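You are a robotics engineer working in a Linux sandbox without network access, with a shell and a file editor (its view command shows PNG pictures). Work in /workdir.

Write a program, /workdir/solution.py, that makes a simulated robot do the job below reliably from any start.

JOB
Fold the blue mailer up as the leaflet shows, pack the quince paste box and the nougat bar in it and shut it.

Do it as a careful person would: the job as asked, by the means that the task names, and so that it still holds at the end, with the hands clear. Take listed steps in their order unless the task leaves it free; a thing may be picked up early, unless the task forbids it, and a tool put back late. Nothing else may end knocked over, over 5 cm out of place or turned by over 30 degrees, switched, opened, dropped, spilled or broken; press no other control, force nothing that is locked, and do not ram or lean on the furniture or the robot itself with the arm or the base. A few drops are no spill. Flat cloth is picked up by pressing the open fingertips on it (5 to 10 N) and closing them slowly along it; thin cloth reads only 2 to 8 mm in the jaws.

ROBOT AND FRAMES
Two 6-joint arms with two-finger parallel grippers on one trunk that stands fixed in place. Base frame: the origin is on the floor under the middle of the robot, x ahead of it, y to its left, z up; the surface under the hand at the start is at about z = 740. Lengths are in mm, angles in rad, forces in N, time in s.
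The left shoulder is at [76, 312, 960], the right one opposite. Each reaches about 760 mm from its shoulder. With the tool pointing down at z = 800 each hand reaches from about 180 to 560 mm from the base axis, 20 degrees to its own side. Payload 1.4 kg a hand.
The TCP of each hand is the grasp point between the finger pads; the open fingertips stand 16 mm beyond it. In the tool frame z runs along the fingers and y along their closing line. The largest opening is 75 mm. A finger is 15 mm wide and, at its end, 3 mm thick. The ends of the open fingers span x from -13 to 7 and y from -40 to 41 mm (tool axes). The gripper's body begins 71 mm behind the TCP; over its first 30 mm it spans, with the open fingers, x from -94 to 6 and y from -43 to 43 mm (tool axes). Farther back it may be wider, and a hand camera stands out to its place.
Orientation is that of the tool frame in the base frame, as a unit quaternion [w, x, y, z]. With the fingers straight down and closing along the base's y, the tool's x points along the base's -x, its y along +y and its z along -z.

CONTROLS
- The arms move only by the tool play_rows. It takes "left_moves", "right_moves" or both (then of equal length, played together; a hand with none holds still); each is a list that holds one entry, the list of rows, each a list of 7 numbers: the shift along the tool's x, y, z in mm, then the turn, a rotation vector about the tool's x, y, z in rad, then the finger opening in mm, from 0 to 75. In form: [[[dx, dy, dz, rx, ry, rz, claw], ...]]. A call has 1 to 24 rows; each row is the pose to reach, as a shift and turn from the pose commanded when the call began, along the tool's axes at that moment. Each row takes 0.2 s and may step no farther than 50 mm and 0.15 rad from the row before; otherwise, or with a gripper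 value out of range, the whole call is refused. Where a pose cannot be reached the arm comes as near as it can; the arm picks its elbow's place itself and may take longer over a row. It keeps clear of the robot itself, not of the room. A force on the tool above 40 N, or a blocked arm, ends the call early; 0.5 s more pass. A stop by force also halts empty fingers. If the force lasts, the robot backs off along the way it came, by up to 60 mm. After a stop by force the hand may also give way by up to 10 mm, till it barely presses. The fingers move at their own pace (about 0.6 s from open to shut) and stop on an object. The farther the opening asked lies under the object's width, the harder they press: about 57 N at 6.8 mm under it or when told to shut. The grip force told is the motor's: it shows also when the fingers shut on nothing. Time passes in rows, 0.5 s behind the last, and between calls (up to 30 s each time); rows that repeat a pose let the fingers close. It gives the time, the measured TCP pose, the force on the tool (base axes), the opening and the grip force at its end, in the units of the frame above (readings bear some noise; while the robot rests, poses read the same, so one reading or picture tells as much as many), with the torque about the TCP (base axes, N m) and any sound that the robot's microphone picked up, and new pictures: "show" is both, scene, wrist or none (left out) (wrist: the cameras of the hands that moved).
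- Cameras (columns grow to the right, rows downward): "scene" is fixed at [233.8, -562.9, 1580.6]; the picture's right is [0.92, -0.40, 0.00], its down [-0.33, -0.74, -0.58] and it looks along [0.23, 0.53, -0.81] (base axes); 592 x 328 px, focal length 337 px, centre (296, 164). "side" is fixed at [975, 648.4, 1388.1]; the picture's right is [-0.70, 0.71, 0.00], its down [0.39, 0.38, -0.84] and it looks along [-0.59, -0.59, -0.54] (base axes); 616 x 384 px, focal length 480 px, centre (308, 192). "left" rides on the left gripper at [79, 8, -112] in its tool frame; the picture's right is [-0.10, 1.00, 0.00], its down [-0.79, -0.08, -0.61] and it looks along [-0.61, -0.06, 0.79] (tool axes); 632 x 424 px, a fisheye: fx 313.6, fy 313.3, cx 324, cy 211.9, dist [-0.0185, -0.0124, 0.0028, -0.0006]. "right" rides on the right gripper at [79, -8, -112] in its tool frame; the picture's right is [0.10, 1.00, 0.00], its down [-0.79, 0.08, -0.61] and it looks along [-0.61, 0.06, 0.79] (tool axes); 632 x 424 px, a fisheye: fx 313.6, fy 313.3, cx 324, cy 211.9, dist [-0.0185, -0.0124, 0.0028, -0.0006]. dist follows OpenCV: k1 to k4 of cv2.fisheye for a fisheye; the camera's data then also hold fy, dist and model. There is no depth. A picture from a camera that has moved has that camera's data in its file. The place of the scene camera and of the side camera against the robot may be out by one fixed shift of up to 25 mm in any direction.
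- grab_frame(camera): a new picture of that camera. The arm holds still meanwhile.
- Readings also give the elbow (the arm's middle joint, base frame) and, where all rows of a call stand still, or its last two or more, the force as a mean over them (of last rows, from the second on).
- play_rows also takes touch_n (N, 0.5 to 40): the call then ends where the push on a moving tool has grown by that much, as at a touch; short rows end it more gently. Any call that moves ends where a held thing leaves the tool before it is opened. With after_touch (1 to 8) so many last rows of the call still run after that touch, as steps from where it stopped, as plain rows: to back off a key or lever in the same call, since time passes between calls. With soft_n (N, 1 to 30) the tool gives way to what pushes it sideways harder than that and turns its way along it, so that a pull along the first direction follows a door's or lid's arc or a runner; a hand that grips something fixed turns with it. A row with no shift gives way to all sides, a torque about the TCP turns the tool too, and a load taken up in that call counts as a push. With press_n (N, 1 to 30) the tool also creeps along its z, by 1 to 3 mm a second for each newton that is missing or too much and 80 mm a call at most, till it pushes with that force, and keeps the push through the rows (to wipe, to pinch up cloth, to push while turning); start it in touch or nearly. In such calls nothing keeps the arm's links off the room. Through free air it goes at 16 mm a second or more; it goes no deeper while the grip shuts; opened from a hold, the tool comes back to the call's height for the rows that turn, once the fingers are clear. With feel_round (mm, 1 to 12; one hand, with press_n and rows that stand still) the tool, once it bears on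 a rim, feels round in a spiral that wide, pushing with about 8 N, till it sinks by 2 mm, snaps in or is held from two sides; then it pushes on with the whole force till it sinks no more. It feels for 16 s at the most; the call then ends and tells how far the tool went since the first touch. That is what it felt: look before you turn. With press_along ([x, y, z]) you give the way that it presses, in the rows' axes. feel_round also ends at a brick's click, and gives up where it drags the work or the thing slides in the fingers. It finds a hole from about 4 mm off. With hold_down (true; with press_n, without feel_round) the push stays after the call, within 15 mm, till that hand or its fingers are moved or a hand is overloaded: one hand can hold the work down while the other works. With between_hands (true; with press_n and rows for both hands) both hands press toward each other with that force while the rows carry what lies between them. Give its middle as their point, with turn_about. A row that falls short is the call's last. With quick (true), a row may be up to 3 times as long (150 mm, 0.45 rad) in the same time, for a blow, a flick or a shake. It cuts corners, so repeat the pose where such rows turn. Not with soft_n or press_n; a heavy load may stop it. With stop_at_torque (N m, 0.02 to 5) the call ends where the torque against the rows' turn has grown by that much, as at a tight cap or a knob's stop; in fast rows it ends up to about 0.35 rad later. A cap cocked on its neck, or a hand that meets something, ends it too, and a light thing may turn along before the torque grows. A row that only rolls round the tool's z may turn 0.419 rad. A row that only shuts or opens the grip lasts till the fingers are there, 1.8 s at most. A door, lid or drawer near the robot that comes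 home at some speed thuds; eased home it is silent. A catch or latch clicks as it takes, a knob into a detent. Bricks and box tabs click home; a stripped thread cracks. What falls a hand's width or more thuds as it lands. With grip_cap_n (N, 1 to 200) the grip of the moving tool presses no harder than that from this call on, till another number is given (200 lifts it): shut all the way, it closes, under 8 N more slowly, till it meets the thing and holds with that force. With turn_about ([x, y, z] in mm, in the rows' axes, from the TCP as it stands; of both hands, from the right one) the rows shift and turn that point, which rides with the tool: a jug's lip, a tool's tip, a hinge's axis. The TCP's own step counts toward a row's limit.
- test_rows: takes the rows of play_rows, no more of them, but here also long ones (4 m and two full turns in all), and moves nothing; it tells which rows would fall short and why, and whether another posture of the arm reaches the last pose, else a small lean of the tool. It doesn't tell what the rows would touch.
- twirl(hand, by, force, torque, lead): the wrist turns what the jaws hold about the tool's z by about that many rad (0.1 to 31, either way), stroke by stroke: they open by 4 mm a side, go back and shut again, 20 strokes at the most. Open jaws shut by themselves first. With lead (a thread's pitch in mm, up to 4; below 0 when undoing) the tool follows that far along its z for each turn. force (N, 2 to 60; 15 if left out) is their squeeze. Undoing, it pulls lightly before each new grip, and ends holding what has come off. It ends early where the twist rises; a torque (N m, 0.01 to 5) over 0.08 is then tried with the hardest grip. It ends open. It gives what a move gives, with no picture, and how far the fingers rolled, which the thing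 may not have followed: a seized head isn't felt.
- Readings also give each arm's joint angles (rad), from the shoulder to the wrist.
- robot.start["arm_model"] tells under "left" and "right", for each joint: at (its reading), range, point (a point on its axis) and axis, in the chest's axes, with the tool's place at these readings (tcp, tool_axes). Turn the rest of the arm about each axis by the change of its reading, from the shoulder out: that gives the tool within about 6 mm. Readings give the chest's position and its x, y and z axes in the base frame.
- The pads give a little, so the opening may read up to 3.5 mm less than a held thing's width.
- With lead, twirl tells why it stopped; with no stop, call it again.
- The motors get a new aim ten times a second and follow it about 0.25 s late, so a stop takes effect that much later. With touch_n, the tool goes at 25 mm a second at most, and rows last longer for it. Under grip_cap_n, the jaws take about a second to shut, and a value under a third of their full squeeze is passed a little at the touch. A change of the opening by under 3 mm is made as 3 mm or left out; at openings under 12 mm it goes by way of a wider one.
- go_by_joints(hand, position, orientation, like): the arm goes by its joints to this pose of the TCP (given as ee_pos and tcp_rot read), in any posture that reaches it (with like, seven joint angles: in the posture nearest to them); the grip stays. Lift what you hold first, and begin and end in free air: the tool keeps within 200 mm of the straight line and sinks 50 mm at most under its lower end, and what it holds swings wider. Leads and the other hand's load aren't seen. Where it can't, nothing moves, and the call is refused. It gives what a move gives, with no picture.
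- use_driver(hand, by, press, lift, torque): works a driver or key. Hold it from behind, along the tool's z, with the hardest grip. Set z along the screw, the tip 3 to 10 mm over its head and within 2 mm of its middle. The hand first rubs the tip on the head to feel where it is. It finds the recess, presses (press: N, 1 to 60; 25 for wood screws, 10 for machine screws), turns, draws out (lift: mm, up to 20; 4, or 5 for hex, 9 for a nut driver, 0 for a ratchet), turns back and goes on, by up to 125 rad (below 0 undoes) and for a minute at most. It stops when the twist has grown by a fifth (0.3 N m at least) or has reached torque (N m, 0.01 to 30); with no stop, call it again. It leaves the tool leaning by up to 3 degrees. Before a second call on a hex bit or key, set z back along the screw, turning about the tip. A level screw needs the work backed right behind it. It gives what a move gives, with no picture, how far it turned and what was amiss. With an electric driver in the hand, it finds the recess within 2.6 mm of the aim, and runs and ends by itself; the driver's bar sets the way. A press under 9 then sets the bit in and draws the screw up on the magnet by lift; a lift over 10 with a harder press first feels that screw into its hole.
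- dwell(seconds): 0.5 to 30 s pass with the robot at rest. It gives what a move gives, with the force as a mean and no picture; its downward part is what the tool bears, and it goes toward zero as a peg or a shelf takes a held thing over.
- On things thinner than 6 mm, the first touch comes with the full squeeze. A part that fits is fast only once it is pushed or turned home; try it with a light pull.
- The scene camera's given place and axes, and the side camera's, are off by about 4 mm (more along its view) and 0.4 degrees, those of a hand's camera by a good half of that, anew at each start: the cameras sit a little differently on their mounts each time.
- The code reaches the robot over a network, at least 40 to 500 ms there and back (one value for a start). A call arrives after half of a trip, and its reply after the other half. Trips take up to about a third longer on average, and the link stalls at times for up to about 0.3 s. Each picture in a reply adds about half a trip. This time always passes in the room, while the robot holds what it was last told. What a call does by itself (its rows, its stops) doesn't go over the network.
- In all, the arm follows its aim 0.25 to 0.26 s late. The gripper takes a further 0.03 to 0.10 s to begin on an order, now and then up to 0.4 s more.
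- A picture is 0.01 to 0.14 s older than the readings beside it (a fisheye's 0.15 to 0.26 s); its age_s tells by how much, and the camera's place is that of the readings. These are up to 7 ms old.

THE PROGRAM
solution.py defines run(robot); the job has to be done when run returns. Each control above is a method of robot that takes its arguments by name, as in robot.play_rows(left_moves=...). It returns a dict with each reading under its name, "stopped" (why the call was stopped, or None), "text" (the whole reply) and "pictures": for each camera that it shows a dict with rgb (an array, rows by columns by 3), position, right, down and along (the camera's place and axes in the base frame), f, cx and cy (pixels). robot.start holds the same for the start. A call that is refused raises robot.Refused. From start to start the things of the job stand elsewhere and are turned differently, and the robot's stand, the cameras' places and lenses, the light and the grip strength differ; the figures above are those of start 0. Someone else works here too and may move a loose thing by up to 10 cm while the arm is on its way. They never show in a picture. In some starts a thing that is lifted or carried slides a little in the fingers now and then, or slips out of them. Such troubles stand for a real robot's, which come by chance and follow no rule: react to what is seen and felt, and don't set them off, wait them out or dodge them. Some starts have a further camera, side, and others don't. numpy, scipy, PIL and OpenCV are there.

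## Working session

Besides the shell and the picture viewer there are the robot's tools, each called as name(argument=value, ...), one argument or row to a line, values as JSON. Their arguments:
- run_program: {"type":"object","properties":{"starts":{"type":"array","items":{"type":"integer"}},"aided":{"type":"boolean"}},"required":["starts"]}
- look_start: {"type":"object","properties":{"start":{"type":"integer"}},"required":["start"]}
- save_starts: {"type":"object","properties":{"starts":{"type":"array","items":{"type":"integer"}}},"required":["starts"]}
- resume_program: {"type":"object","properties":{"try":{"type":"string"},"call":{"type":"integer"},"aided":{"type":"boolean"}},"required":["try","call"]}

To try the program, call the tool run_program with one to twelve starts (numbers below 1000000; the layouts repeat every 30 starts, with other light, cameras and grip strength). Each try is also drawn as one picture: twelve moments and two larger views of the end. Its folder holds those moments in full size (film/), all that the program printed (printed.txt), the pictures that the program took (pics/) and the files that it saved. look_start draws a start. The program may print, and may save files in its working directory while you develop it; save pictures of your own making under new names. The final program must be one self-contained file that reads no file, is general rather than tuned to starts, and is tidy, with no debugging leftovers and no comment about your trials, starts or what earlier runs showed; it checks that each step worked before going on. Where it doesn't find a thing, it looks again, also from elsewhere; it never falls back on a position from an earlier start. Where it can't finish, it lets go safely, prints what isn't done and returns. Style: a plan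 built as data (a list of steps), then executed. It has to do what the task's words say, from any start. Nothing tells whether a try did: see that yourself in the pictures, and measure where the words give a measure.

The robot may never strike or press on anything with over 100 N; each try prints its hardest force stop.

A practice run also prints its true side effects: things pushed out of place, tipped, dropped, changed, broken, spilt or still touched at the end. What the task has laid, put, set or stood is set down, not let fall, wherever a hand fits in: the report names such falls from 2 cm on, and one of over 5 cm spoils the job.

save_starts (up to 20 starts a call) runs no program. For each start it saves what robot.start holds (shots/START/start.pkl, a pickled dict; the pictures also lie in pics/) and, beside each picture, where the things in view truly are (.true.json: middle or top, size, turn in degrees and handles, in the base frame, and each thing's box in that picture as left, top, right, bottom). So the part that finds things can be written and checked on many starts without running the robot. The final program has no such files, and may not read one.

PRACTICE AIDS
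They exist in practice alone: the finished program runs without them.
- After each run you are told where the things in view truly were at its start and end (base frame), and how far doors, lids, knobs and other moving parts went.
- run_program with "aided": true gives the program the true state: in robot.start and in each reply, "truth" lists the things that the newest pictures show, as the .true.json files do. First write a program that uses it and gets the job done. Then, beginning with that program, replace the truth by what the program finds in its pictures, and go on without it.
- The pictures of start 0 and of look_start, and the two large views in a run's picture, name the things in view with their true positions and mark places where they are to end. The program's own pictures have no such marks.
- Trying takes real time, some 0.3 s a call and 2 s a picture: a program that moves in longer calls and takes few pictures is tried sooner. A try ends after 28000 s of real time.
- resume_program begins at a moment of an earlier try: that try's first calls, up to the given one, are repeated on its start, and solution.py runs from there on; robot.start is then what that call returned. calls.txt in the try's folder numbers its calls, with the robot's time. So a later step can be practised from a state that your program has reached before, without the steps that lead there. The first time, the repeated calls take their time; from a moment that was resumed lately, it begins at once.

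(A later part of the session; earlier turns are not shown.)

```bash
cd /workdir; cat src/d_job.py src/e_prepare.py src/z_plan.py
```

```text
# ---------------------------------------------------------------- what the robot knows

@dataclass(frozen=True)
class Item:
    name: str
    size: tuple
    orange: bool


QUINCE = Item('quince paste box', (100, 55, 19), True)
NOUGAT = Item('nougat bar', (120, 40, 17), False)
AHEAD = on_table(0, 0, -90)
HOME = {hand: Side(hand, AHEAD).upright((260, 350, 260), 155, 32) for hand in HANDS}
LOOKOUTS = (((300, 300, 230), 90, 0), ((230, 390, 300), 90, 25))
FARTHER_LOOKOUTS = (((430, 330, 250), 60, 15), ((120, 330, 220), 120, 0))
ARM_SPREADS = np.r_[np.radians([2] * 6), [8] * 3, np.radians([1] * 3), [2] * 3, np.radians([0.25] * 3)]
ARM_SCATTER = np.diag(np.r_[[0.4] * 3, np.radians([0.08] * 3)] ** 2)


class Job:
    """The robot with its picture of the mailer and the items."""

    def __init__(self, robot):
        self.rig = Rig(robot)
        self.arms = self.rig.arms
        self.mailer = None
        self.unsure, self.locked = {}, set()
        self.items, self.packed = {}, []
        self.sightings, self.sighted_at = [], []
        self.holds, self.loads = dict.fromkeys(HANDS), {}

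    def side(self, hand):
        return Side(hand, self.mailer.M)

    def go_home(self, *hands):
        for hand in hands:
            self.arms[hand].bias = np.zeros(6)
        away = [hand for hand in hands if max(gap(self.arms[hand].goal, HOME[hand])) > 1]
        if away:
            self.rig.move_all({hand: self.arms[hand].route(HOME[hand]) + [Way(opening=0)] for hand in away}, FULL_GRIP)
        for hand in hands:
            if hand in away or self.arms[hand].adrift:
                self.rig.resync(hand)

    def fits(self, views, mailer):
        found = [find_edges(view, mailer.frames(), 3) for view in views]
        seen, missing = sum(len(e.panel) for e in found), sum(len(e.missing) for e in found)
        return seen >= 50 and missing <= 0.3 * seen

    def sight_blank(self, hand):
        """Add what a hand's camera sees of the flat blank to the arms' calibration."""
        view = self.rig.view(hand)
        apparent = search_mailer([view], self.mailer.folds, spot(self.mailer.M), 70, 10)
        tries = []
        for view.T in (view.T, self.mailer.M @ inv(apparent.M) @ view.T):
            covariance, edges = fit_camera(view, self.mailer, (25, 18, 12, 8, 5, 3, 2))
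            tries.append((len(edges.panel) - len(edges.missing), view.T, covariance))
        _, view.T, covariance = max(tries, key=lambda result: result[0])
        if not self.fits([view], self.mailer):
            return False
        whitening = np.linalg.inv(np.linalg.cholesky(covariance + ARM_SCATTER))
        self.sightings.append((hand, self.arms[hand].q, len(self.sighted_at) - 1, inv(self.mailer.M) @ view.T, whitening))
        return self.fit_arms()[-1] < 8

    def fit_arms(self):
        """Fit the arms' errors and the blank's places to all sightings. Gives each sighting's misfit."""
        def errors(x):
            places = [on_table(*place) for place in self.sighted_at + x[36:].reshape(-1, 3)]
            error = dict(zip(HANDS, x[:36].reshape(2, -1)))
            return np.concatenate([whitening @ twist(inv(places[place] @ seen) @ self.arms[hand].camera(q, error[hand]))
                                   for hand, q, place, seen, whitening in self.sightings])

        spreads = np.r_[ARM_SPREADS, ARM_SPREADS, [50, 50, 20] * len(self.sighted_at)]
        x = np.zeros(len(spreads))
        for outlier in (100, 10, 3):
            x = solve(errors, x, spreads, 1, outlier)[0]
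        misfits = np.linalg.norm(errors(x).reshape(-1, 6), axis=1)
        for arm, error in zip(self.arms.values(), x[:36].reshape(2, -1)):
            arm.goal, arm.error = true_pose(arm.hand, arm.joints_for(arm.goal), error), error
        self.sighted_at = list(self.sighted_at + x[36:].reshape(-1, 3))
        self.mailer = Mailer(on_table(*self.sighted_at[-1]), self.mailer.folds)
        return misfits

    def look(self, otherwise=None):
        """Bring the mailer's place and folds up to date, and tell how far it has moved.

        Unsure creases are tried over their ranges. Otherwise names other folds that it may have instead.
        """
        hands = [hand for hand in HANDS if hand not in self.loads]
        views = [self.rig.view(hand) for hand in hands]
        for hand, view in zip(hands, views):
            view.nearest = 210 if self.holds[hand] else 0
        loose = ('back', 'lid') if self.mailer.folds['back'] else ()
        creases = [name for name in PANELS if name in self.unsure or (name in loose and name not in self.locked)]

        def refined(mailer):
            for reaches in ((14, 10, 7, 5), (5, 4, 3, 2)):
                for name, (low, high) in self.unsure.items():
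                    mailer = scan_crease(views, mailer, name, low, high)
                mailer = fit_mailer(views, mailer, creases, reaches)
            return mailer

        states = [refined(self.mailer)] + ([refined(self.mailer.folded(otherwise))] if otherwise else [])
        for span, swing in ((30, 12), (150, 60)):
            for folds in (self.mailer.folds, states[0].folds):
                states.append(refined(search_mailer(views, folds, spot(self.mailer.M), span, swing)))
            best = max(states, key=lambda mailer: agreement(views, mailer, 2) + 5 * (mailer is states[0]))
            if self.fits(views, best):
                moved = gap(self.mailer.M, best.M)
                self.mailer, self.unsure = best, {}
                return moved[0] + 2 * moved[1]
        raise Trouble('the mailer is not seen as it should be')

    def survey(self, lookouts=LOOKOUTS):
        """Pictures of the table from each hand's home and lookouts."""
        self.go_home(*HANDS)
        views = [self.rig.view(hand) for hand in HANDS]
        for hand in HANDS:
            for lookout in lookouts:
                self.rig.travel(hand, Side(hand, AHEAD).upright(*lookout))
                views.append(self.rig.view(hand))
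            self.go_home(hand)
        return views

    def spot_item(self, item, views, near=(480, 0), span=650):
        rough = [(view, search_item(view, item, near, span, 5)[1]) for view in views]
        score, P = max((search_item(view, item, spot(P), 16, 2) for view, P in rough), key=lambda match: match[0])
        self.items.pop(item, None)
        if score > 0.5:
            self.items[item] = P
        return item in self.items

    def find_item(self, item, views=None):
        """Give an item's pose, after a search if it is not known."""
        if not (item in self.items or self.spot_item(item, views or self.survey())
                or self.spot_item(item, self.survey(FARTHER_LOOKOUTS)) or self.spot_item(item, [self.rig.view('scene')])):
            raise Trouble(f'the {item.name} is not found')
        return self.items[item]


# ---------------------------------------------------------------- getting ready

PITCHES = range(-25, 41, 5)


def viewpoints(hand, M, count, seed):
    """Tool poses, as unlike as may be, from which a hand's camera sees the flat blank."""
    random, centre, poses = np.random.default_rng(seed), apply(M, (0, 50, 0)), []
    for _ in range(4000):
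        x, y, z, *turns = random.uniform((-50, 280, 60, -180, 0, -180), (250, 540, 200, 180, 55, 180))
        T = Side(hand, AHEAD).slanted((x, y, z), *turns)
        sight = apply(inv(T), centre) - (79, 0, -112)
        distance = np.linalg.norm(sight)
        if distance < 450 and sight @ (-0.36, 0, 0.93) > cos(20) * distance and room(hand, T) > 12:
            poses.append(T)
    if len(poses) < count:
        raise Trouble('the blank is out of sight')
    joints = np.array([ik(hand, T)[0] for T in [HOME[hand]] + poses]) * (1.5, 1.5, 1.5, 1, 1, 0.6)
    chosen = [0]
    for _ in range(count):
        chosen.append(np.linalg.norm(joints[:, None] - joints[chosen], axis=2).min(1).argmax())
    return [poses[i - 1] for i in sorted(chosen[1:], key=lambda i: joints[i, 5])]


def calibrate(job, count):
    """Find the flat blank, and measure the arms' errors on it."""
    job.go_home(*HANDS)
    views = [job.rig.view(camera) for camera in ('scene', *HANDS)]
    job.mailer = search_mailer(views, dict.fromkeys(PANELS, 0.0), (430, 0, 0), 350, 180)
    sightings, places = len(job.sightings), len(job.sighted_at)
    job.sighted_at.append(spot(job.mailer.M))
    for hand in HANDS:
        good = int(job.sight_blank(hand))
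        for T in viewpoints(hand, job.mailer.M, count, sightings):
            job.rig.travel(hand, T)
            good += job.sight_blank(hand)
        job.go_home(hand)
        if good < 0.7 * (count + 1):
            del job.sightings[sightings:], job.sighted_at[places:]
            raise Trouble('the pictures of the blank do not agree')


def find_items(job):
    views = job.survey()
    for item in (QUINCE, NOUGAT):
        job.find_item(item, views)


def on_item(item, hand, P, heading, pitch, lean=0):
    """Fingers either side of the middle of an item that lies at P."""
    return Side(hand, P).upright((0, 0, 4 + 0.4 * item.size[1] * abs(sin(lean))), heading, pitch, lean)


def best_grasp(item, hand, P, pitches=PITCHES):
    """The best way to take an item that lies at P: its merit, and the hand's heading, pitch and lean."""
    def merit(way):
        T = on_item(item, hand, P, *way)
        return min(room(hand, T), room(hand, drawn_back(T, 50)), 10) - 0.1 * abs(way[1]) - 0.5 * abs(way[2]), way

    return max(map(merit, product((0, 180), pitches, (0, -7, 7, -13, 13))))


def nearer_hand(P):
    return 'left' if P[1, 3] > 0 else 'right'


def draw_nearer(job, item):
    """Hook a fingertip behind an item that lies too far off, and pull it closer."""
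    P = job.items.pop(item)
    hand = nearer_hand(P)
    x, y, _ = P[:3, 3] - foot(hand)
    side = Side(hand, on_table(*P[:2, 3], np.degrees(np.arctan2(-x, y))))
    skew = spot(P)[2] - spot(side.M)[2]
    behind = 35 + min(item.size[0] / (abs(sin(skew)) + 1e-6), item.size[1] / (abs(cos(skew)) + 1e-6)) / 2
    hook = max((side.slanted((0, behind, 8), -90, tilt, roll) for tilt in range(25, 56, 5) for roll in (-80, -40, 0, 40, 80)),
               key=lambda T: min(room(hand, T), room(hand, raised(T, 45)), 10) - T[2, 2])
    end = pose(None, side.vector(0, -120, 0)) @ hook
    job.rig.travel(hand, raised(end, 80), raised(hook, 45), opening=0)
    job.rig.move(hand, Way(hook, pace=8), end, Way(raised(end, 80), pace=20))
    job.go_home(hand)


def pick(job, item, hand, pitches=PITCHES):
    """Take an item off the table. Gives the hand's heading and pitch on it."""
    rig, arm = job.rig, job.arms[hand]

    def grasp(P):
        return on_item(item, hand, P, *best_grasp(item, hand, P, pitches)[1])

    for height in (100, 50, 50, 50):
        before = job.items[item]
        rig.travel(hand, drawn_back(grasp(before), height), opening=OPEN)
        if not job.spot_item(item, [rig.view(hand)], spot(before), 130):
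            raise Trouble(f'the {item.name} is no longer where it was')
        if height < 100 and max(gap(grasp(before), grasp(job.items[item]))) < 6:
            break
    P = job.items.pop(item)
    T, (heading, pitch, lean) = grasp(P), best_grasp(item, hand, P, pitches)[1]
    rig.move(hand, raised(T, 28), Way(opening=item.size[1] + 20 if lean else OPEN))
    rig.settle(hand)
    rig.move(hand, Way(T, pace=6), Way())
    rig.move(hand, Way(opening=0, rows=8), squeeze=8)
    if abs(arm.opening - item.size[1]) > 6:
        raise Trouble(f'the fingers missed the {item.name}')
    job.loads[hand] = [T]
    rig.move(hand, Way(raised(T, 12), pace=5))
    return heading, pitch


def carry_item(job, item, hand, *poses):
    job.rig.travel(hand, *poses)
    job.loads[hand] += poses
    if abs(job.arms[hand].opening - item.size[1]) > 6:
        del job.loads[hand]
        raise Trouble(f'the {item.name} slipped out of the fingers')


def put_down(job, hand, T, gap_aside=9):
    """Lower the hand's load to a pose, open a little, and rise."""
    job.rig.move(hand, Way(raised(T, 12), pace=10), Way(raised(T, -1), pace=4), Way())
    del job.loads[hand]
    job.rig.move(hand, Way(opening=job.arms[hand].opening + gap_aside, rows=5), Way(raised(T, 85), pace=15))


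def set_aside(job, item):
    """Move an item out of the mailer's way, to where its hand easily takes it again."""
    hand = nearer_hand(job.find_item(item))
    for _ in range(3):
        if best_grasp(item, hand, job.items[item])[0] > 0 or job.items[item][0, 3] < 400:
            break
        draw_nearer(job, item)
        job.find_item(item)
    held = on_item(item, hand, pose(), *pick(job, item, hand))
    taken = np.vstack([apply(job.mailer.M, BLANK.faces)] + [
        apply(P, 60 * BALL) for other, P in job.items.items() if other != item])

    def merit(P):
        return (min(np.linalg.norm(taken - P[:3, 3], axis=1).min(), 110) / 3 + min(room(hand, P @ held), 20)
                - np.linalg.norm(P[:2, 3] - (390, -SIGN[hand] * 440)) / 20 - gap(P @ held, job.arms[hand].goal)[1] / 100)

    place = max((on_table(x, -SIGN[hand] * y, yaw) for x in (350, 390, 450, 510) for y in (440, 500)
                 for yaw in range(0, 360, 30)), key=merit)
    T = place @ held
    carry_item(job, item, hand, raised(job.arms[hand].goal, 15), raised(T, 27))
    put_down(job, hand, T, 14)
    if not job.spot_item(item, [job.rig.view(hand)], spot(place), 30):
        raise Trouble(f'the {item.name} is not where it was put')
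    job.go_home(hand)


def lay_out(job, station):
    """Turn and slide the flat blank to its station under two fingertips."""
    rig, target = job.rig, on_table(*station)
    middle = pose(None, (0, 60, 0))
    for _ in range(10):
        job.look()
        now, end = spot(job.mailer.M @ middle), spot(target @ middle)
        swing = wrapped(end[2] - now[2])
        if abs(swing) < 4.5 and np.linalg.norm(end[:2] - now[:2]) < 14:
            return
        if abs(swing) > 65:
            end[0] = station[0]
        swing = np.clip(1.15 * swing + np.clip(swing, -6, 6), -75, 75)
        stages = [on_table(*(now[:2] + (end - now)[:2] * min(2 * share, 1)), now[2] + swing * share) @ inv(middle)
                  for share in np.linspace(0, 1, 13)]
        across = job.mailer.M[:3, :3].T @ rz(-swing / 2) @ (0, -115, 0)
        hover, stroke = {}, {}
        for hand in HANDS:
            side = Side(hand, AHEAD)
            points = np.array([apply(M, (0, 20, CARD) + SIGN[hand] * across) for M in stages])
            poses = [side.upright(side.tip_of(pose(None, p), (0, 0, 0)), 165, 32, 0, TIP_CORNER) for p in points]
            pulls = [4.2 * way / np.linalg.norm(way) for way in np.diff(points, axis=0)]
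            hover[hand] = job.arms[hand].route(raised(poses[0], 25))
            stroke[hand] = [Way(poses[0], pace=5), Way(push=down(8))]
            stroke[hand] += [Way(T, push=down(8) + pull, pace=100, rows=3) for T, pull in zip(poses[1:], pulls)]
        rig.move_all(hover)
        if job.look() < 20:
            rig.move_all(stroke)
            rig.move_all({hand: [Way(arm.T, push=FREE), Way(raised(arm.T, 40), pace=10)] for hand, arm in job.arms.items()})
            job.mailer.M = stages[-2]
        job.go_home(*HANDS)
    raise Trouble('the blank does not come to its station')


# ---------------------------------------------------------------- the plan

@dataclass
class Step:
    """A step of the plan: what to do, and the least angle that each crease has to show afterward."""
    name: str
    action: callable
    arguments: tuple = ()
    folds: dict = field(default_factory=dict)
    tries: int = 3


PLAN = [
    Step('find the blank and measure the arms', calibrate, (6,)),
    Step('find the items', find_items),
    Step('set the quince paste box aside', set_aside, (QUINCE,), tries=6),
    Step('set the nougat bar aside', set_aside, (NOUGAT,), tries=6),
    Step('lay the blank out', lay_out, (FRONT_STATION,)),
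    Step('measure the arms at the station', calibrate, (9,)),
    Step('start the front wall', pry_front, (), {'front': 28}, 8),
    Step('fold the front wall up', fold_front, (), {'front': 80}),
    Step('fold the back wall up', fold_back, (), {'back': 80}),
    *(Step(f'fold the {hand} {end} ear in', fold_ear, (hand, end), {f'{hand} {end} ear': 86})
      for hand in HANDS[::-1] for end in ('back', 'front')),
    *(Step(f'fold the {hand} wall up and lock it', fold_side, (hand,), {f'{hand} outer wall': 85}) for hand in HANDS),
    Step('pack the quince paste box', pack, (QUINCE,), tries=6),
    Step('pack the nougat bar', pack, (NOUGAT,), tries=6),
    *(Step(f'fold the {hand} wing', fold_wing, (hand,), {f'{hand} wing': 83}) for hand in HANDS),
    Step('fold the flap', fold_flap, (), {'flap': 48}),
    Step('shut the lid', shut_lid, (), {'lid': 85}),
]


def recover(job):
    """After trouble, free both hands and look at the mailer again."""
    for _ in range(3):
        try:
            for hand in sorted(HANDS, key=lambda hand: job.holds[hand] is not None):
                let_go(job, hand)
            if job.sightings:
                job.look()
            return
        except Trouble as trouble:
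            print(f'letting go: {trouble}')


def carry_out(job, step):
    """Do one step of the plan, and again if it has not worked. Tells whether it is done."""
    for attempt in range(step.tries):
        try:
            step.action(job, *step.arguments)
            if step.folds:
                job.look()
        except Trouble as trouble:
            print(f'{step.name}: {trouble}')
            recover(job)
            if not step.folds:
                continue
        if all(job.mailer.folds[name] >= least - min(2 * attempt, 4) for name, least in step.folds.items()):
            return True
    return False


def run(robot):
    job = Job(robot)
    for number, step in enumerate(PLAN):
        if not carry_out(job, step):
            print('Not done: ' + '; '.join(step.name for step in PLAN[number:]))
            return
```

```bash
cd /workdir; cat src/f_walls.py src/h_close.py
```

```text
# ---------------------------------------------------------------- holding the mailer

def on_front(side, angle, x, pitch, reach=35):
    """Fingers either side of the front wall, with their tips at that reach from its crease."""
    return side.upright((x, -59 - reach * cos(angle), CARD / 2 + reach * sin(angle)), 180, pitch, angle - 90)


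def on_side_wall(side, y, z, pitch=40):
    """Fingers either side of the double wall on the hand's own side."""
    return side.upright((94.8, y, z), 90, pitch, 0, (4, 0, 15.5))


def check_pinch(job, hand, what, thickness=CARD):
    if not thickness - 2 < job.arms[hand].opening < thickness + 4:
        raise Trouble(f'the fingers do not have {what}')


def let_go(job, hand):
    """Ease a hand off whatever it touches, draw it back along its fingers, and take it home."""
    arm = job.arms[hand]
    if hand in job.loads:
        job.rig.travel(hand, *job.loads[hand][:0:-1])
        put_down(job, hand, job.loads[hand][0])
    if max(gap(arm.goal, HOME[hand])) > 25:
        job.rig.press(hand, FREE)
        opening = min(arm.opening + 24, OPEN) if arm.opening > arm.grip + 1 else None
        job.rig.move(hand, Way(opening=opening, rows=3), Way(drawn_back(arm.goal, 65), pace=12))
        job.rig.travel(hand, pose(None, Side(hand, AHEAD).vector(70, 0, 30)) @ arm.goal)
    job.go_home(hand)
    job.holds[hand] = None


def approach(job, hand, hover, opening):
    """Go to the pose that hover() gives, and again if the mailer has been moved meanwhile."""
    for _ in range(3):
        job.rig.travel(hand, hover(), opening=opening)
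        if job.look() < 12:
            return
    raise Trouble('the mailer does not lie still')


def hold_front(job, hand, x=50, pitch=33):
    if job.holds[hand] == ('front', x, pitch):
        return
    for each in HANDS:
        let_go(job, each)
    approach(job, hand, lambda: on_front(job.side(hand), 89, x + 30, pitch, 90), 34)
    T = on_front(job.side(hand), 89, x, pitch)
    job.rig.move(hand, drawn_back(T, 45), Way(T, pace=9), Way(), squeeze=FULL_GRIP)
    job.rig.settle(hand)
    job.rig.move(hand, Way(opening=0, rows=5), Way(push=down(3)))
    check_pinch(job, hand, 'the front wall')
    job.holds[hand] = ('front', x, pitch)


def hold_side_wall(job, hand):
    if job.holds[hand] == 'side':
        return
    for each in HANDS:
        let_go(job, each)
    approach(job, hand, lambda: drawn_back(on_side_wall(job.side(hand), -8, 25), 85), 40)
    job.rig.move(hand, Way(on_side_wall(job.side(hand), -8, 25), pace=12), Way(), Way(opening=0, rows=5), squeeze=FULL_GRIP)
    check_pinch(job, hand, 'the side wall', 10)
    job.holds[hand] = 'side'


def carry(job, hand, station):
    """Slide the held mailer to a station."""
    target = on_table(*station)
    if max(gap(job.mailer.M, target)) > 6:
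        grip = inv(job.mailer.M) @ job.arms[hand].goal
        count = int(max(np.divide(gap(job.mailer.M, target), (8, 3)))) + 4
        job.rig.move(hand, *(Way(between(job.mailer.M, target, sin(a) ** 2) @ grip, push=down(2))
                             for a in np.linspace(0, 90, count)), Way())
        job.mailer.M = target
        job.look()


def bring(job, hand, station):
    """Slide the mailer to a station and leave it there."""
    if max(gap(job.mailer.M, on_table(*station))) > 10:
        if not job.holds[hand]:
            hold_front(job, hand, 40, 15)
        carry(job, hand, station)
    for each in HANDS:
        let_go(job, each)
    job.look()


def tilt(job, hand, angle):
    """Tip the held mailer toward the hand, so that its far side comes off the table. Gives the way back down."""
    arm, pivot = job.arms[hand], job.mailer.M @ pose(None, (105 * SIGN[hand], 0, 0))
    level, held = arm.goal, inv(arm.T) @ job.mailer.M
    job.rig.move(hand, Way(push=FREE), Way(pivot @ pose(ry(SIGN[hand] * angle)) @ inv(pivot) @ level, pace=1.5), Way())
    job.mailer.M = on_table(*spot(arm.T @ held))
    return Way(level, pace=2)


# ---------------------------------------------------------------- front and back wall

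FRONT_STATION = (381, -55, -135)
BACK_STATION = (372, 55, -122)


def pry_front(job):
    """Start the front wall: one fingertip bears on the base, the other grips the wall's edge and rolls it up."""
    hand, rig, x = 'right', job.rig, -45
    flat = job.mailer.folds['front'] < 6
    if flat:
        lay_out(job, FRONT_STATION)

    def astride(z):
        return job.side(hand).upright((x, -88.3, z), 180, 28, -1.8, TIP_CORNER)

    approach(job, hand, lambda: drawn_back(astride(12), 45), OPEN)
    job.unsure = {'front': (0, 60)}
    rig.move(hand, astride(26), Way(astride(7), pace=4), Way(rows=2), squeeze=FULL_GRIP)
    rig.settle(hand)
    rig.move(hand, Way(astride(1.5), pace=2), Way(push=down(20), rows=4), Way())
    rig.move(hand, Way(opening=0, rows=7), squeeze=14)
    side, heel = job.side(hand), (7, -job.arms[hand].opening / 2, 15.5)
    pivot = side.tip_of(job.arms[hand].T, heel)
    for part in np.split(np.linspace(2, 26 if flat else 56, 18), 3):
        if job.arms[hand].opening > 50:
            rig.move(hand, *(side.upright(pivot, 180, 28, lean, heel) for lean in part))
    rig.wait(4)
    rig.move(hand, Way(opening=OPEN, rows=3))
    let_go(job, hand)


def fold_front(job):
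    """Pinch the front wall and bend it so far over that it springs back to upright."""
    hand, rig, x, pitch = 'right', job.rig, -45, 15
    angle = job.mailer.folds['front']
    start = max(angle, 55)

    def around(opening):
        edge = np.array([x, -59 - 62 * cos(angle), 62 * sin(angle)])
        tip = edge + min(24, (edge[2] - 6) / sin(start)) * np.array([0, cos(start), -sin(start)])
        return job.side(hand).upright(tip, 180, pitch, start - 90, (1, np.interp(angle, (30, 55), (opening / 2 - 6, 0)), 15.5))

    approach(job, hand, lambda: drawn_back(around(36), 60), 36)
    side = job.side(hand)
    job.unsure = {'front': (10, 110), 'left front ear': (-40, 10), 'right front ear': (-40, 10)}
    rig.move(hand, drawn_back(around(36), 35), Way(around(36), pace=6), Way(), squeeze=FULL_GRIP)
    rig.move(hand, Way(on_front(side, start, x, pitch, 39), opening=0, rows=4), Way(rows=3), Way(push=down(4)))
    check_pinch(job, hand, 'the front wall')
    for part in np.split(np.linspace(start, 152, 24), 4):
        rig.move(hand, *(on_front(side, a, x, pitch, 39) for a in part))
    rig.wait(15)
    job.mailer.folds['front'] = 88
    rig.move(hand, *(on_front(side, a, x, pitch, 39) for a in np.linspace(152, 96, 13)))
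    rig.move(hand, Way(opening=36, push=FREE, rows=3))
    let_go(job, hand)


def on_wing(M, back, opening=CARD):
    """The right hand's pose on the lid's wing as it takes the back wall to an angle; the wing bends to suit the wrist."""
    folds = {'back': back, 'lid': np.interp(back, (0, 12, 100, 135), (0, 6, 6, 0)),
             'right wing': np.interp(back, (4, 12, 25, 45, 70, 100, 125, 148), (35, 28, 20, 15, 8, -3, -18, -35))}
    wing = Side('right', M @ panel_poses(folds)['right wing'])
    return wing.upright((100, 192, 0), 90, -np.interp(back, (0, 10, 30, 70), (-5, 0, 8, 20)), 90, (1, -opening / 2, 15.5))


def take_wing(job, back):
    """Pinch the lid's right wing, while the left hand holds the mailer, and tips it if the wing lies on the table."""
    level = tilt(job, 'left', np.interp(job.mailer.folds['back'], (0, 9), (6, 0)))
    rig, M, side = job.rig, job.mailer.M, job.side('right')
    below = np.interp(back, (7, 25), (15, 28))

    def beside(x, z=0):
        return pose(None, side.vector(x, below * sin(back), z - below * cos(back))) @ on_wing(M, back, 50)

    rig.travel('right', beside(100, 50), opening=50)
    rig.move('right', beside(62, 2), Way(beside(8), pace=7), Way())
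    rig.move('right', Way(on_wing(M, back), opening=14, rows=3), Way(opening=0, rows=7), squeeze=14)
    rig.move('left', level)
    check_pinch(job, 'right', 'the wing')
    job.holds['right'] = 'wing'


def pin_base(job):
    """Move the left hand from the front wall onto the base, and press it down."""
    rig, side = job.rig, job.side('left')
    pin = side.upright((30, -3, CARD), 90, 33, 0, TIP_CORNER)
    rig.move('left', Way(opening=30, rows=3), Way(drawn_back(job.arms['left'].goal, 60), pace=12))
    job.holds['left'] = None
    rig.travel('left', raised(pin, 90), opening=0)
    rig.move('left', raised(pin, 18), Way(pin, pace=3), Way(push=down(5), rows=2), Way())
    for newtons in (16, 24):
        rig.press('left', down(newtons))


def crease_back(job):
    """Press the bent-over back wall down farther with the left fingertips."""
    job.look()
    rig, side = job.rig, job.side('left')

    def on(angle, newtons=0.0):
        point = apply(panel_poses({'back': angle})['back'], (45, 109, 0))
        return Way(side.upright(point, 170, 28, 0, TIP_CORNER), push=newtons * side.vector(0, -sin(angle), cos(angle)), pace=4)

    rig.travel('left', raised(on(138).T, 50), opening=0)
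    rig.move('left', raised(on(138).T, 15), on(138))
    rig.follow('left', [on(angle, 3) for angle in (145, 150, 151)], 0.5)
    rig.wait(15)
    let_go(job, 'left')


def fold_back(job):
    """Raise the back wall by the lid's wing, and bend it so far over that it springs back to upright."""
    rig = job.rig
    hold_front(job, 'left', 40, 15)
    carry(job, 'left', BACK_STATION)
    start = max(job.mailer.folds['back'], 7)
    job.unsure = unsure = {'back': (0, 110), 'right wing': (-30, 20), 'left back ear': (-40, 10), 'right back ear': (-40, 10)}
    take_wing(job, start)
    pin_base(job)
    M, side = job.mailer.M, job.side('right')
    for part in np.split(np.linspace(start + 3, 88, 21), 3):
        rig.move('right', *(Way(on_wing(M, a), push=side.vector(0, -sin(a), cos(a)) * 2) for a in part))
    rig.move('right', Way(push=side.vector(0, -2, -7), rows=3), squeeze=25)
    check_pinch(job, 'right', 'the wing')
    shift = pose(None, (55, 20, 0))
    rig.press('left', down(8))
    rig.move_all({hand: [Way(shift @ arm.goal, push=down(7) + (3.5, 1, 0), rows=14), Way(push=down(7), rows=2)]
                  for hand, arm in job.arms.items()})
    job.mailer = Mailer(shift @ M, {**job.mailer.folds, 'back': 82, 'lid': 12})
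    let_go(job, 'left')
    job.look()
    M, job.unsure = job.mailer.M, unsure
    job.mailer.M = end = M @ pose(None, (0, -15, 0))
    for part in np.split(np.linspace(92, 148, 16), 4):
        rig.move('right', *(Way(on_wing(between(M, end, ramp(a, 92, 115)), a),
                                push=side.vector(0, -2 * ramp(a, 120, 100), -7)) for a in part))
    job.mailer.folds.update({'back': 141, 'lid': 8, 'right wing': -30})
    job.unsure = {}
    try:
        crease_back(job)
    finally:
        job.unsure = unsure
        job.mailer.folds.update(back=88, lid=0)
    rig.move('right', *(Way(on_wing(end, a), push=down(4)) for a in np.linspace(144, 94, 14)))
    rig.move('right', Way(opening=50, push=FREE, rows=3), on_wing(end, 84))
    let_go(job, 'right')


# ---------------------------------------------------------------- packing

def pack(job, item):
    """Lay an item in the mailer, on top of what is in it."""
    rig, hand = job.rig, nearer_hand(job.find_item(item))
    floor = CARD + sum(other.size[2] for other in job.packed)
    inside = gap(job.mailer.M, job.items[item])[0] < 60
    bring(job, OTHER[hand], (470, 15 * SIGN[hand], -90 - 42 * SIGN[hand]))

    def over(x, y, z):
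        return job.side(hand).upright((x, y, z + 4), 180, pitch, -5)

    pitch = 20
    if not inside:
        pitch = pick(job, item, hand, (15, 20, 25))[1]
        carry_item(job, item, hand, raised(job.arms[hand].goal, 15), over(280, 70, 30), over(220, -15, 35))
        job.look()
        carry_item(job, item, hand, over(180, -15, 85), over(60, -12, 85), over(5, 6, 85))
        if job.look() > 4:
            carry_item(job, item, hand, over(5, 6, 85))
        put_down(job, hand, over(5, 6, floor + 1))
    else:
        del job.items[item]
        rig.travel(hand, over(130, -20, 110), over(5, 0, 90), opening=OPEN)
    score = search_item(rig.view(hand), item, spot(job.mailer.M), 40, 2, TABLE + floor)[0]
    rig.move(hand, over(130, -25, 110))
    job.go_home(hand)
    if score < 0.4:
        raise Trouble(f'the {item.name} is not seen in the mailer')
    job.packed.append(item)


# ---------------------------------------------------------------- the lid

LID_STATION = (465, 20, -53)

# The wing's angle, the way the hand tilts, its opening and its push.
WING_PATH = ((25, -27, 0, 0), (50, -53, 0, 0), (75, -78, 0, 0), (95, -70, 40, 2.5), (125, -60, 40, 2.5),
             (150, -55, 40, 2.5), (158, -55, 40, 2.5))

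# The lid's angle, the flap's angle, the hand's lean, its opening, and its push toward the lid's crease.
FLAP_PATH = ((-5, 50, 55, 0, 2), (-8, 75, 72, 0, 3), (-12, 100, 90, 0, 4), (-12, 100, 88, 30, 6), (-10, 106, 75, 40, 6),
             (0, 115, 65, 45, 6))
LID_PATH = ((8, 75, 24, 70, 3), (15, 85, 21, 70, 4), (22, 88, 18, 70, 5), (30, 90, 15, 70, 5), (38, 92, 12, 70, 5),
            (45, 95, 10, 70, 5))
TUCK_PATH = ((45, 97, 10, 47, 5), (45, 105, 13, 42, 6), (46, 116, 20, 37, 6), (52, 116, 26, 37, 6), (58, 116, 32, 37, 6),
             (63, 116, 37, 37, 6), (68, 116, 42, 37, 6))

# The lid's angle, the hand's lean, its opening, and its push toward the back wall and downward.
SHUT_PATH = ((64, 40, 42, 2, 5), (70, 33, 42, 2, 5), (75, 22, 42, 1.5, 5), (77, 8, 42, 1, 5), (78, 3, 70, 0, 4),
             (84, 3, 70, 0, 5), (90, 3, 70, 0, 6), (90, 3, 70, 0, 12))


def fold_wing(job, hand):
    """Turn a wing forward in a pinch, then push it on with one finger, so far that it springs back to square."""
    hold_for(job, hand)
    rig, name = job.rig, f'{hand} wing'
    side = Side(hand, job.mailer.M @ panel_poses(job.mailer.folds)['lid'] @ inv(panel_poses({'back': 90})['lid']))

    def on(angle, toward, opening=0, newtons=0.0, reach=32):
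        point = (87 + reach * cos(angle), 59 - reach * sin(angle), 128)
        push = -newtons * side.vector(sin(angle), cos(angle), 0)
        return Way(side.slanted(point, toward, 55, 0, (1, -opening / 2, 15.5)), opening, push, 8, 3)

    now = min(job.mailer.folds[name], 85)
    toward = -np.clip(now, 0, 75)
    job.unsure = {name: (-20, 120)}
    rig.travel(hand, on(now, toward, reach=110).T, opening=50)
    rig.move(hand, Way(on(now, toward).T, pace=10), Way(), squeeze=FULL_GRIP)
    rig.move(hand, Way(opening=0, rows=6), squeeze=25)
    check_pinch(job, hand, 'the wing')
    rig.follow(hand, [on(*stage) for stage in WING_PATH if stage[0] > now], 0.5)
    rig.wait(10)
    job.mailer.folds[name] = 88
    rig.move(hand, on(120, -60, 40), on(85, -65, 50), on(85, -65, 50, reach=80))
    let_go(job, hand)


def back_up(job):
    """Stand the left fingertips behind the back wall."""
    if job.holds['left'] != 'back':
        bring(job, 'left', LID_STATION)
        side = job.side('left')
        job.rig.travel('left', side.slanted((180, 60, 90), 10, 40, 45), opening=0)
        job.rig.move('left', side.slanted((130, 110, 45), 35, 55, 90), side.slanted((12, 95, 30), 40, 58, 90),
                     Way(side.slanted((10, 68, 28), 40, 58, 90), pace=5), Way())
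        job.holds['left'] = 'back'


def lid_angle(job):
    """The lid's angle as if the back wall stood upright."""
    return job.mailer.folds['lid'] + 1.4 * (job.mailer.folds['back'] - 90)


def on_flap(job, finger, lid, flap, lean, opening, newtons):
    """The right hand's upper (1) or lower (-1) fingertip on the flap's outer face."""
    side, point = job.side('right'), apply(panel_poses({'back': 90, 'lid': lid, 'flap': flap})['flap'], (0, 271.4, 0))
    T = side.upright(point, 0, -15 if finger > 0 else -10, lean, (1, finger * max(opening, CARD) / 2, 15.5))
    return Way(T, opening, newtons * side.vector(0, sin(lid), -cos(lid)), 7, 3)


def fold_flap(job):
    """Turn the flap forward in a pinch, then press it on with one finger."""
    back_up(job)
    rig, hand, folds = job.rig, 'right', job.mailer.folds
    lid, now = lid_angle(job), folds['flap']
    T = on_flap(job, 1, lid, now, max(35, now), 0, 0).T
    job.unsure = {'flap': (-10, 100)}
    rig.travel(hand, drawn_back(T, 70), opening=60)
    rig.move(hand, Way(T, pace=10), Way())
    rig.move(hand, on_flap(job, 1, lid - 3, max(20, now), max(35, now), 0, 0), Way(rows=4), squeeze=FULL_GRIP)
    check_pinch(job, hand, 'the flap')
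    for stage in FLAP_PATH:
        if stage[1] > now:
            rig.move(hand, on_flap(job, 1, *stage), Way())
    rig.wait(5)
    folds['flap'] = 64
    rig.move(hand, on_flap(job, 1, -6, 95, 70, 45, 2), on_flap(job, 1, 0, 55, 62, 45, 0))
    let_go(job, hand)


def shut_lid(job):
    """With one finger on the flap and one on the lid, lead the flap in behind the front wall and press the lid down."""
    back_up(job)
    rig, hand, side = job.rig, 'right', job.side('right')

    def on_lid(lid, lean, opening, backward, downward):
        point = apply(panel_poses({'back': 90, 'lid': lid})['lid'], (0, 206, 0))
        return Way(side.upright(point, 0, -10, lean, (1, opening / 2, 15.5)), opening, side.vector(0, backward, -downward), 6)

    touch = on_flap(job, -1, lid_angle(job), job.mailer.folds['flap'], 27, 70, 0)
    job.unsure = {'lid': (-10, 95), 'flap': (40, 130)}
    rig.travel(hand, side.upright((0, -70, 240), 0, -10, 35), opening=70)
    rig.move(hand, raised(touch.T, 30), touch, Way())
    rig.follow(hand, [on_flap(job, -1, *stage) for stage in LID_PATH + TUCK_PATH], 0.6, 3)
    job.arms[hand].bias = np.zeros(6)
    rig.follow(hand, [on_lid(*stage) for stage in SHUT_PATH])
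    job.mailer.folds.update(lid=90, flap=89)
    for each in ('right', 'left'):
        let_go(job, each)
```

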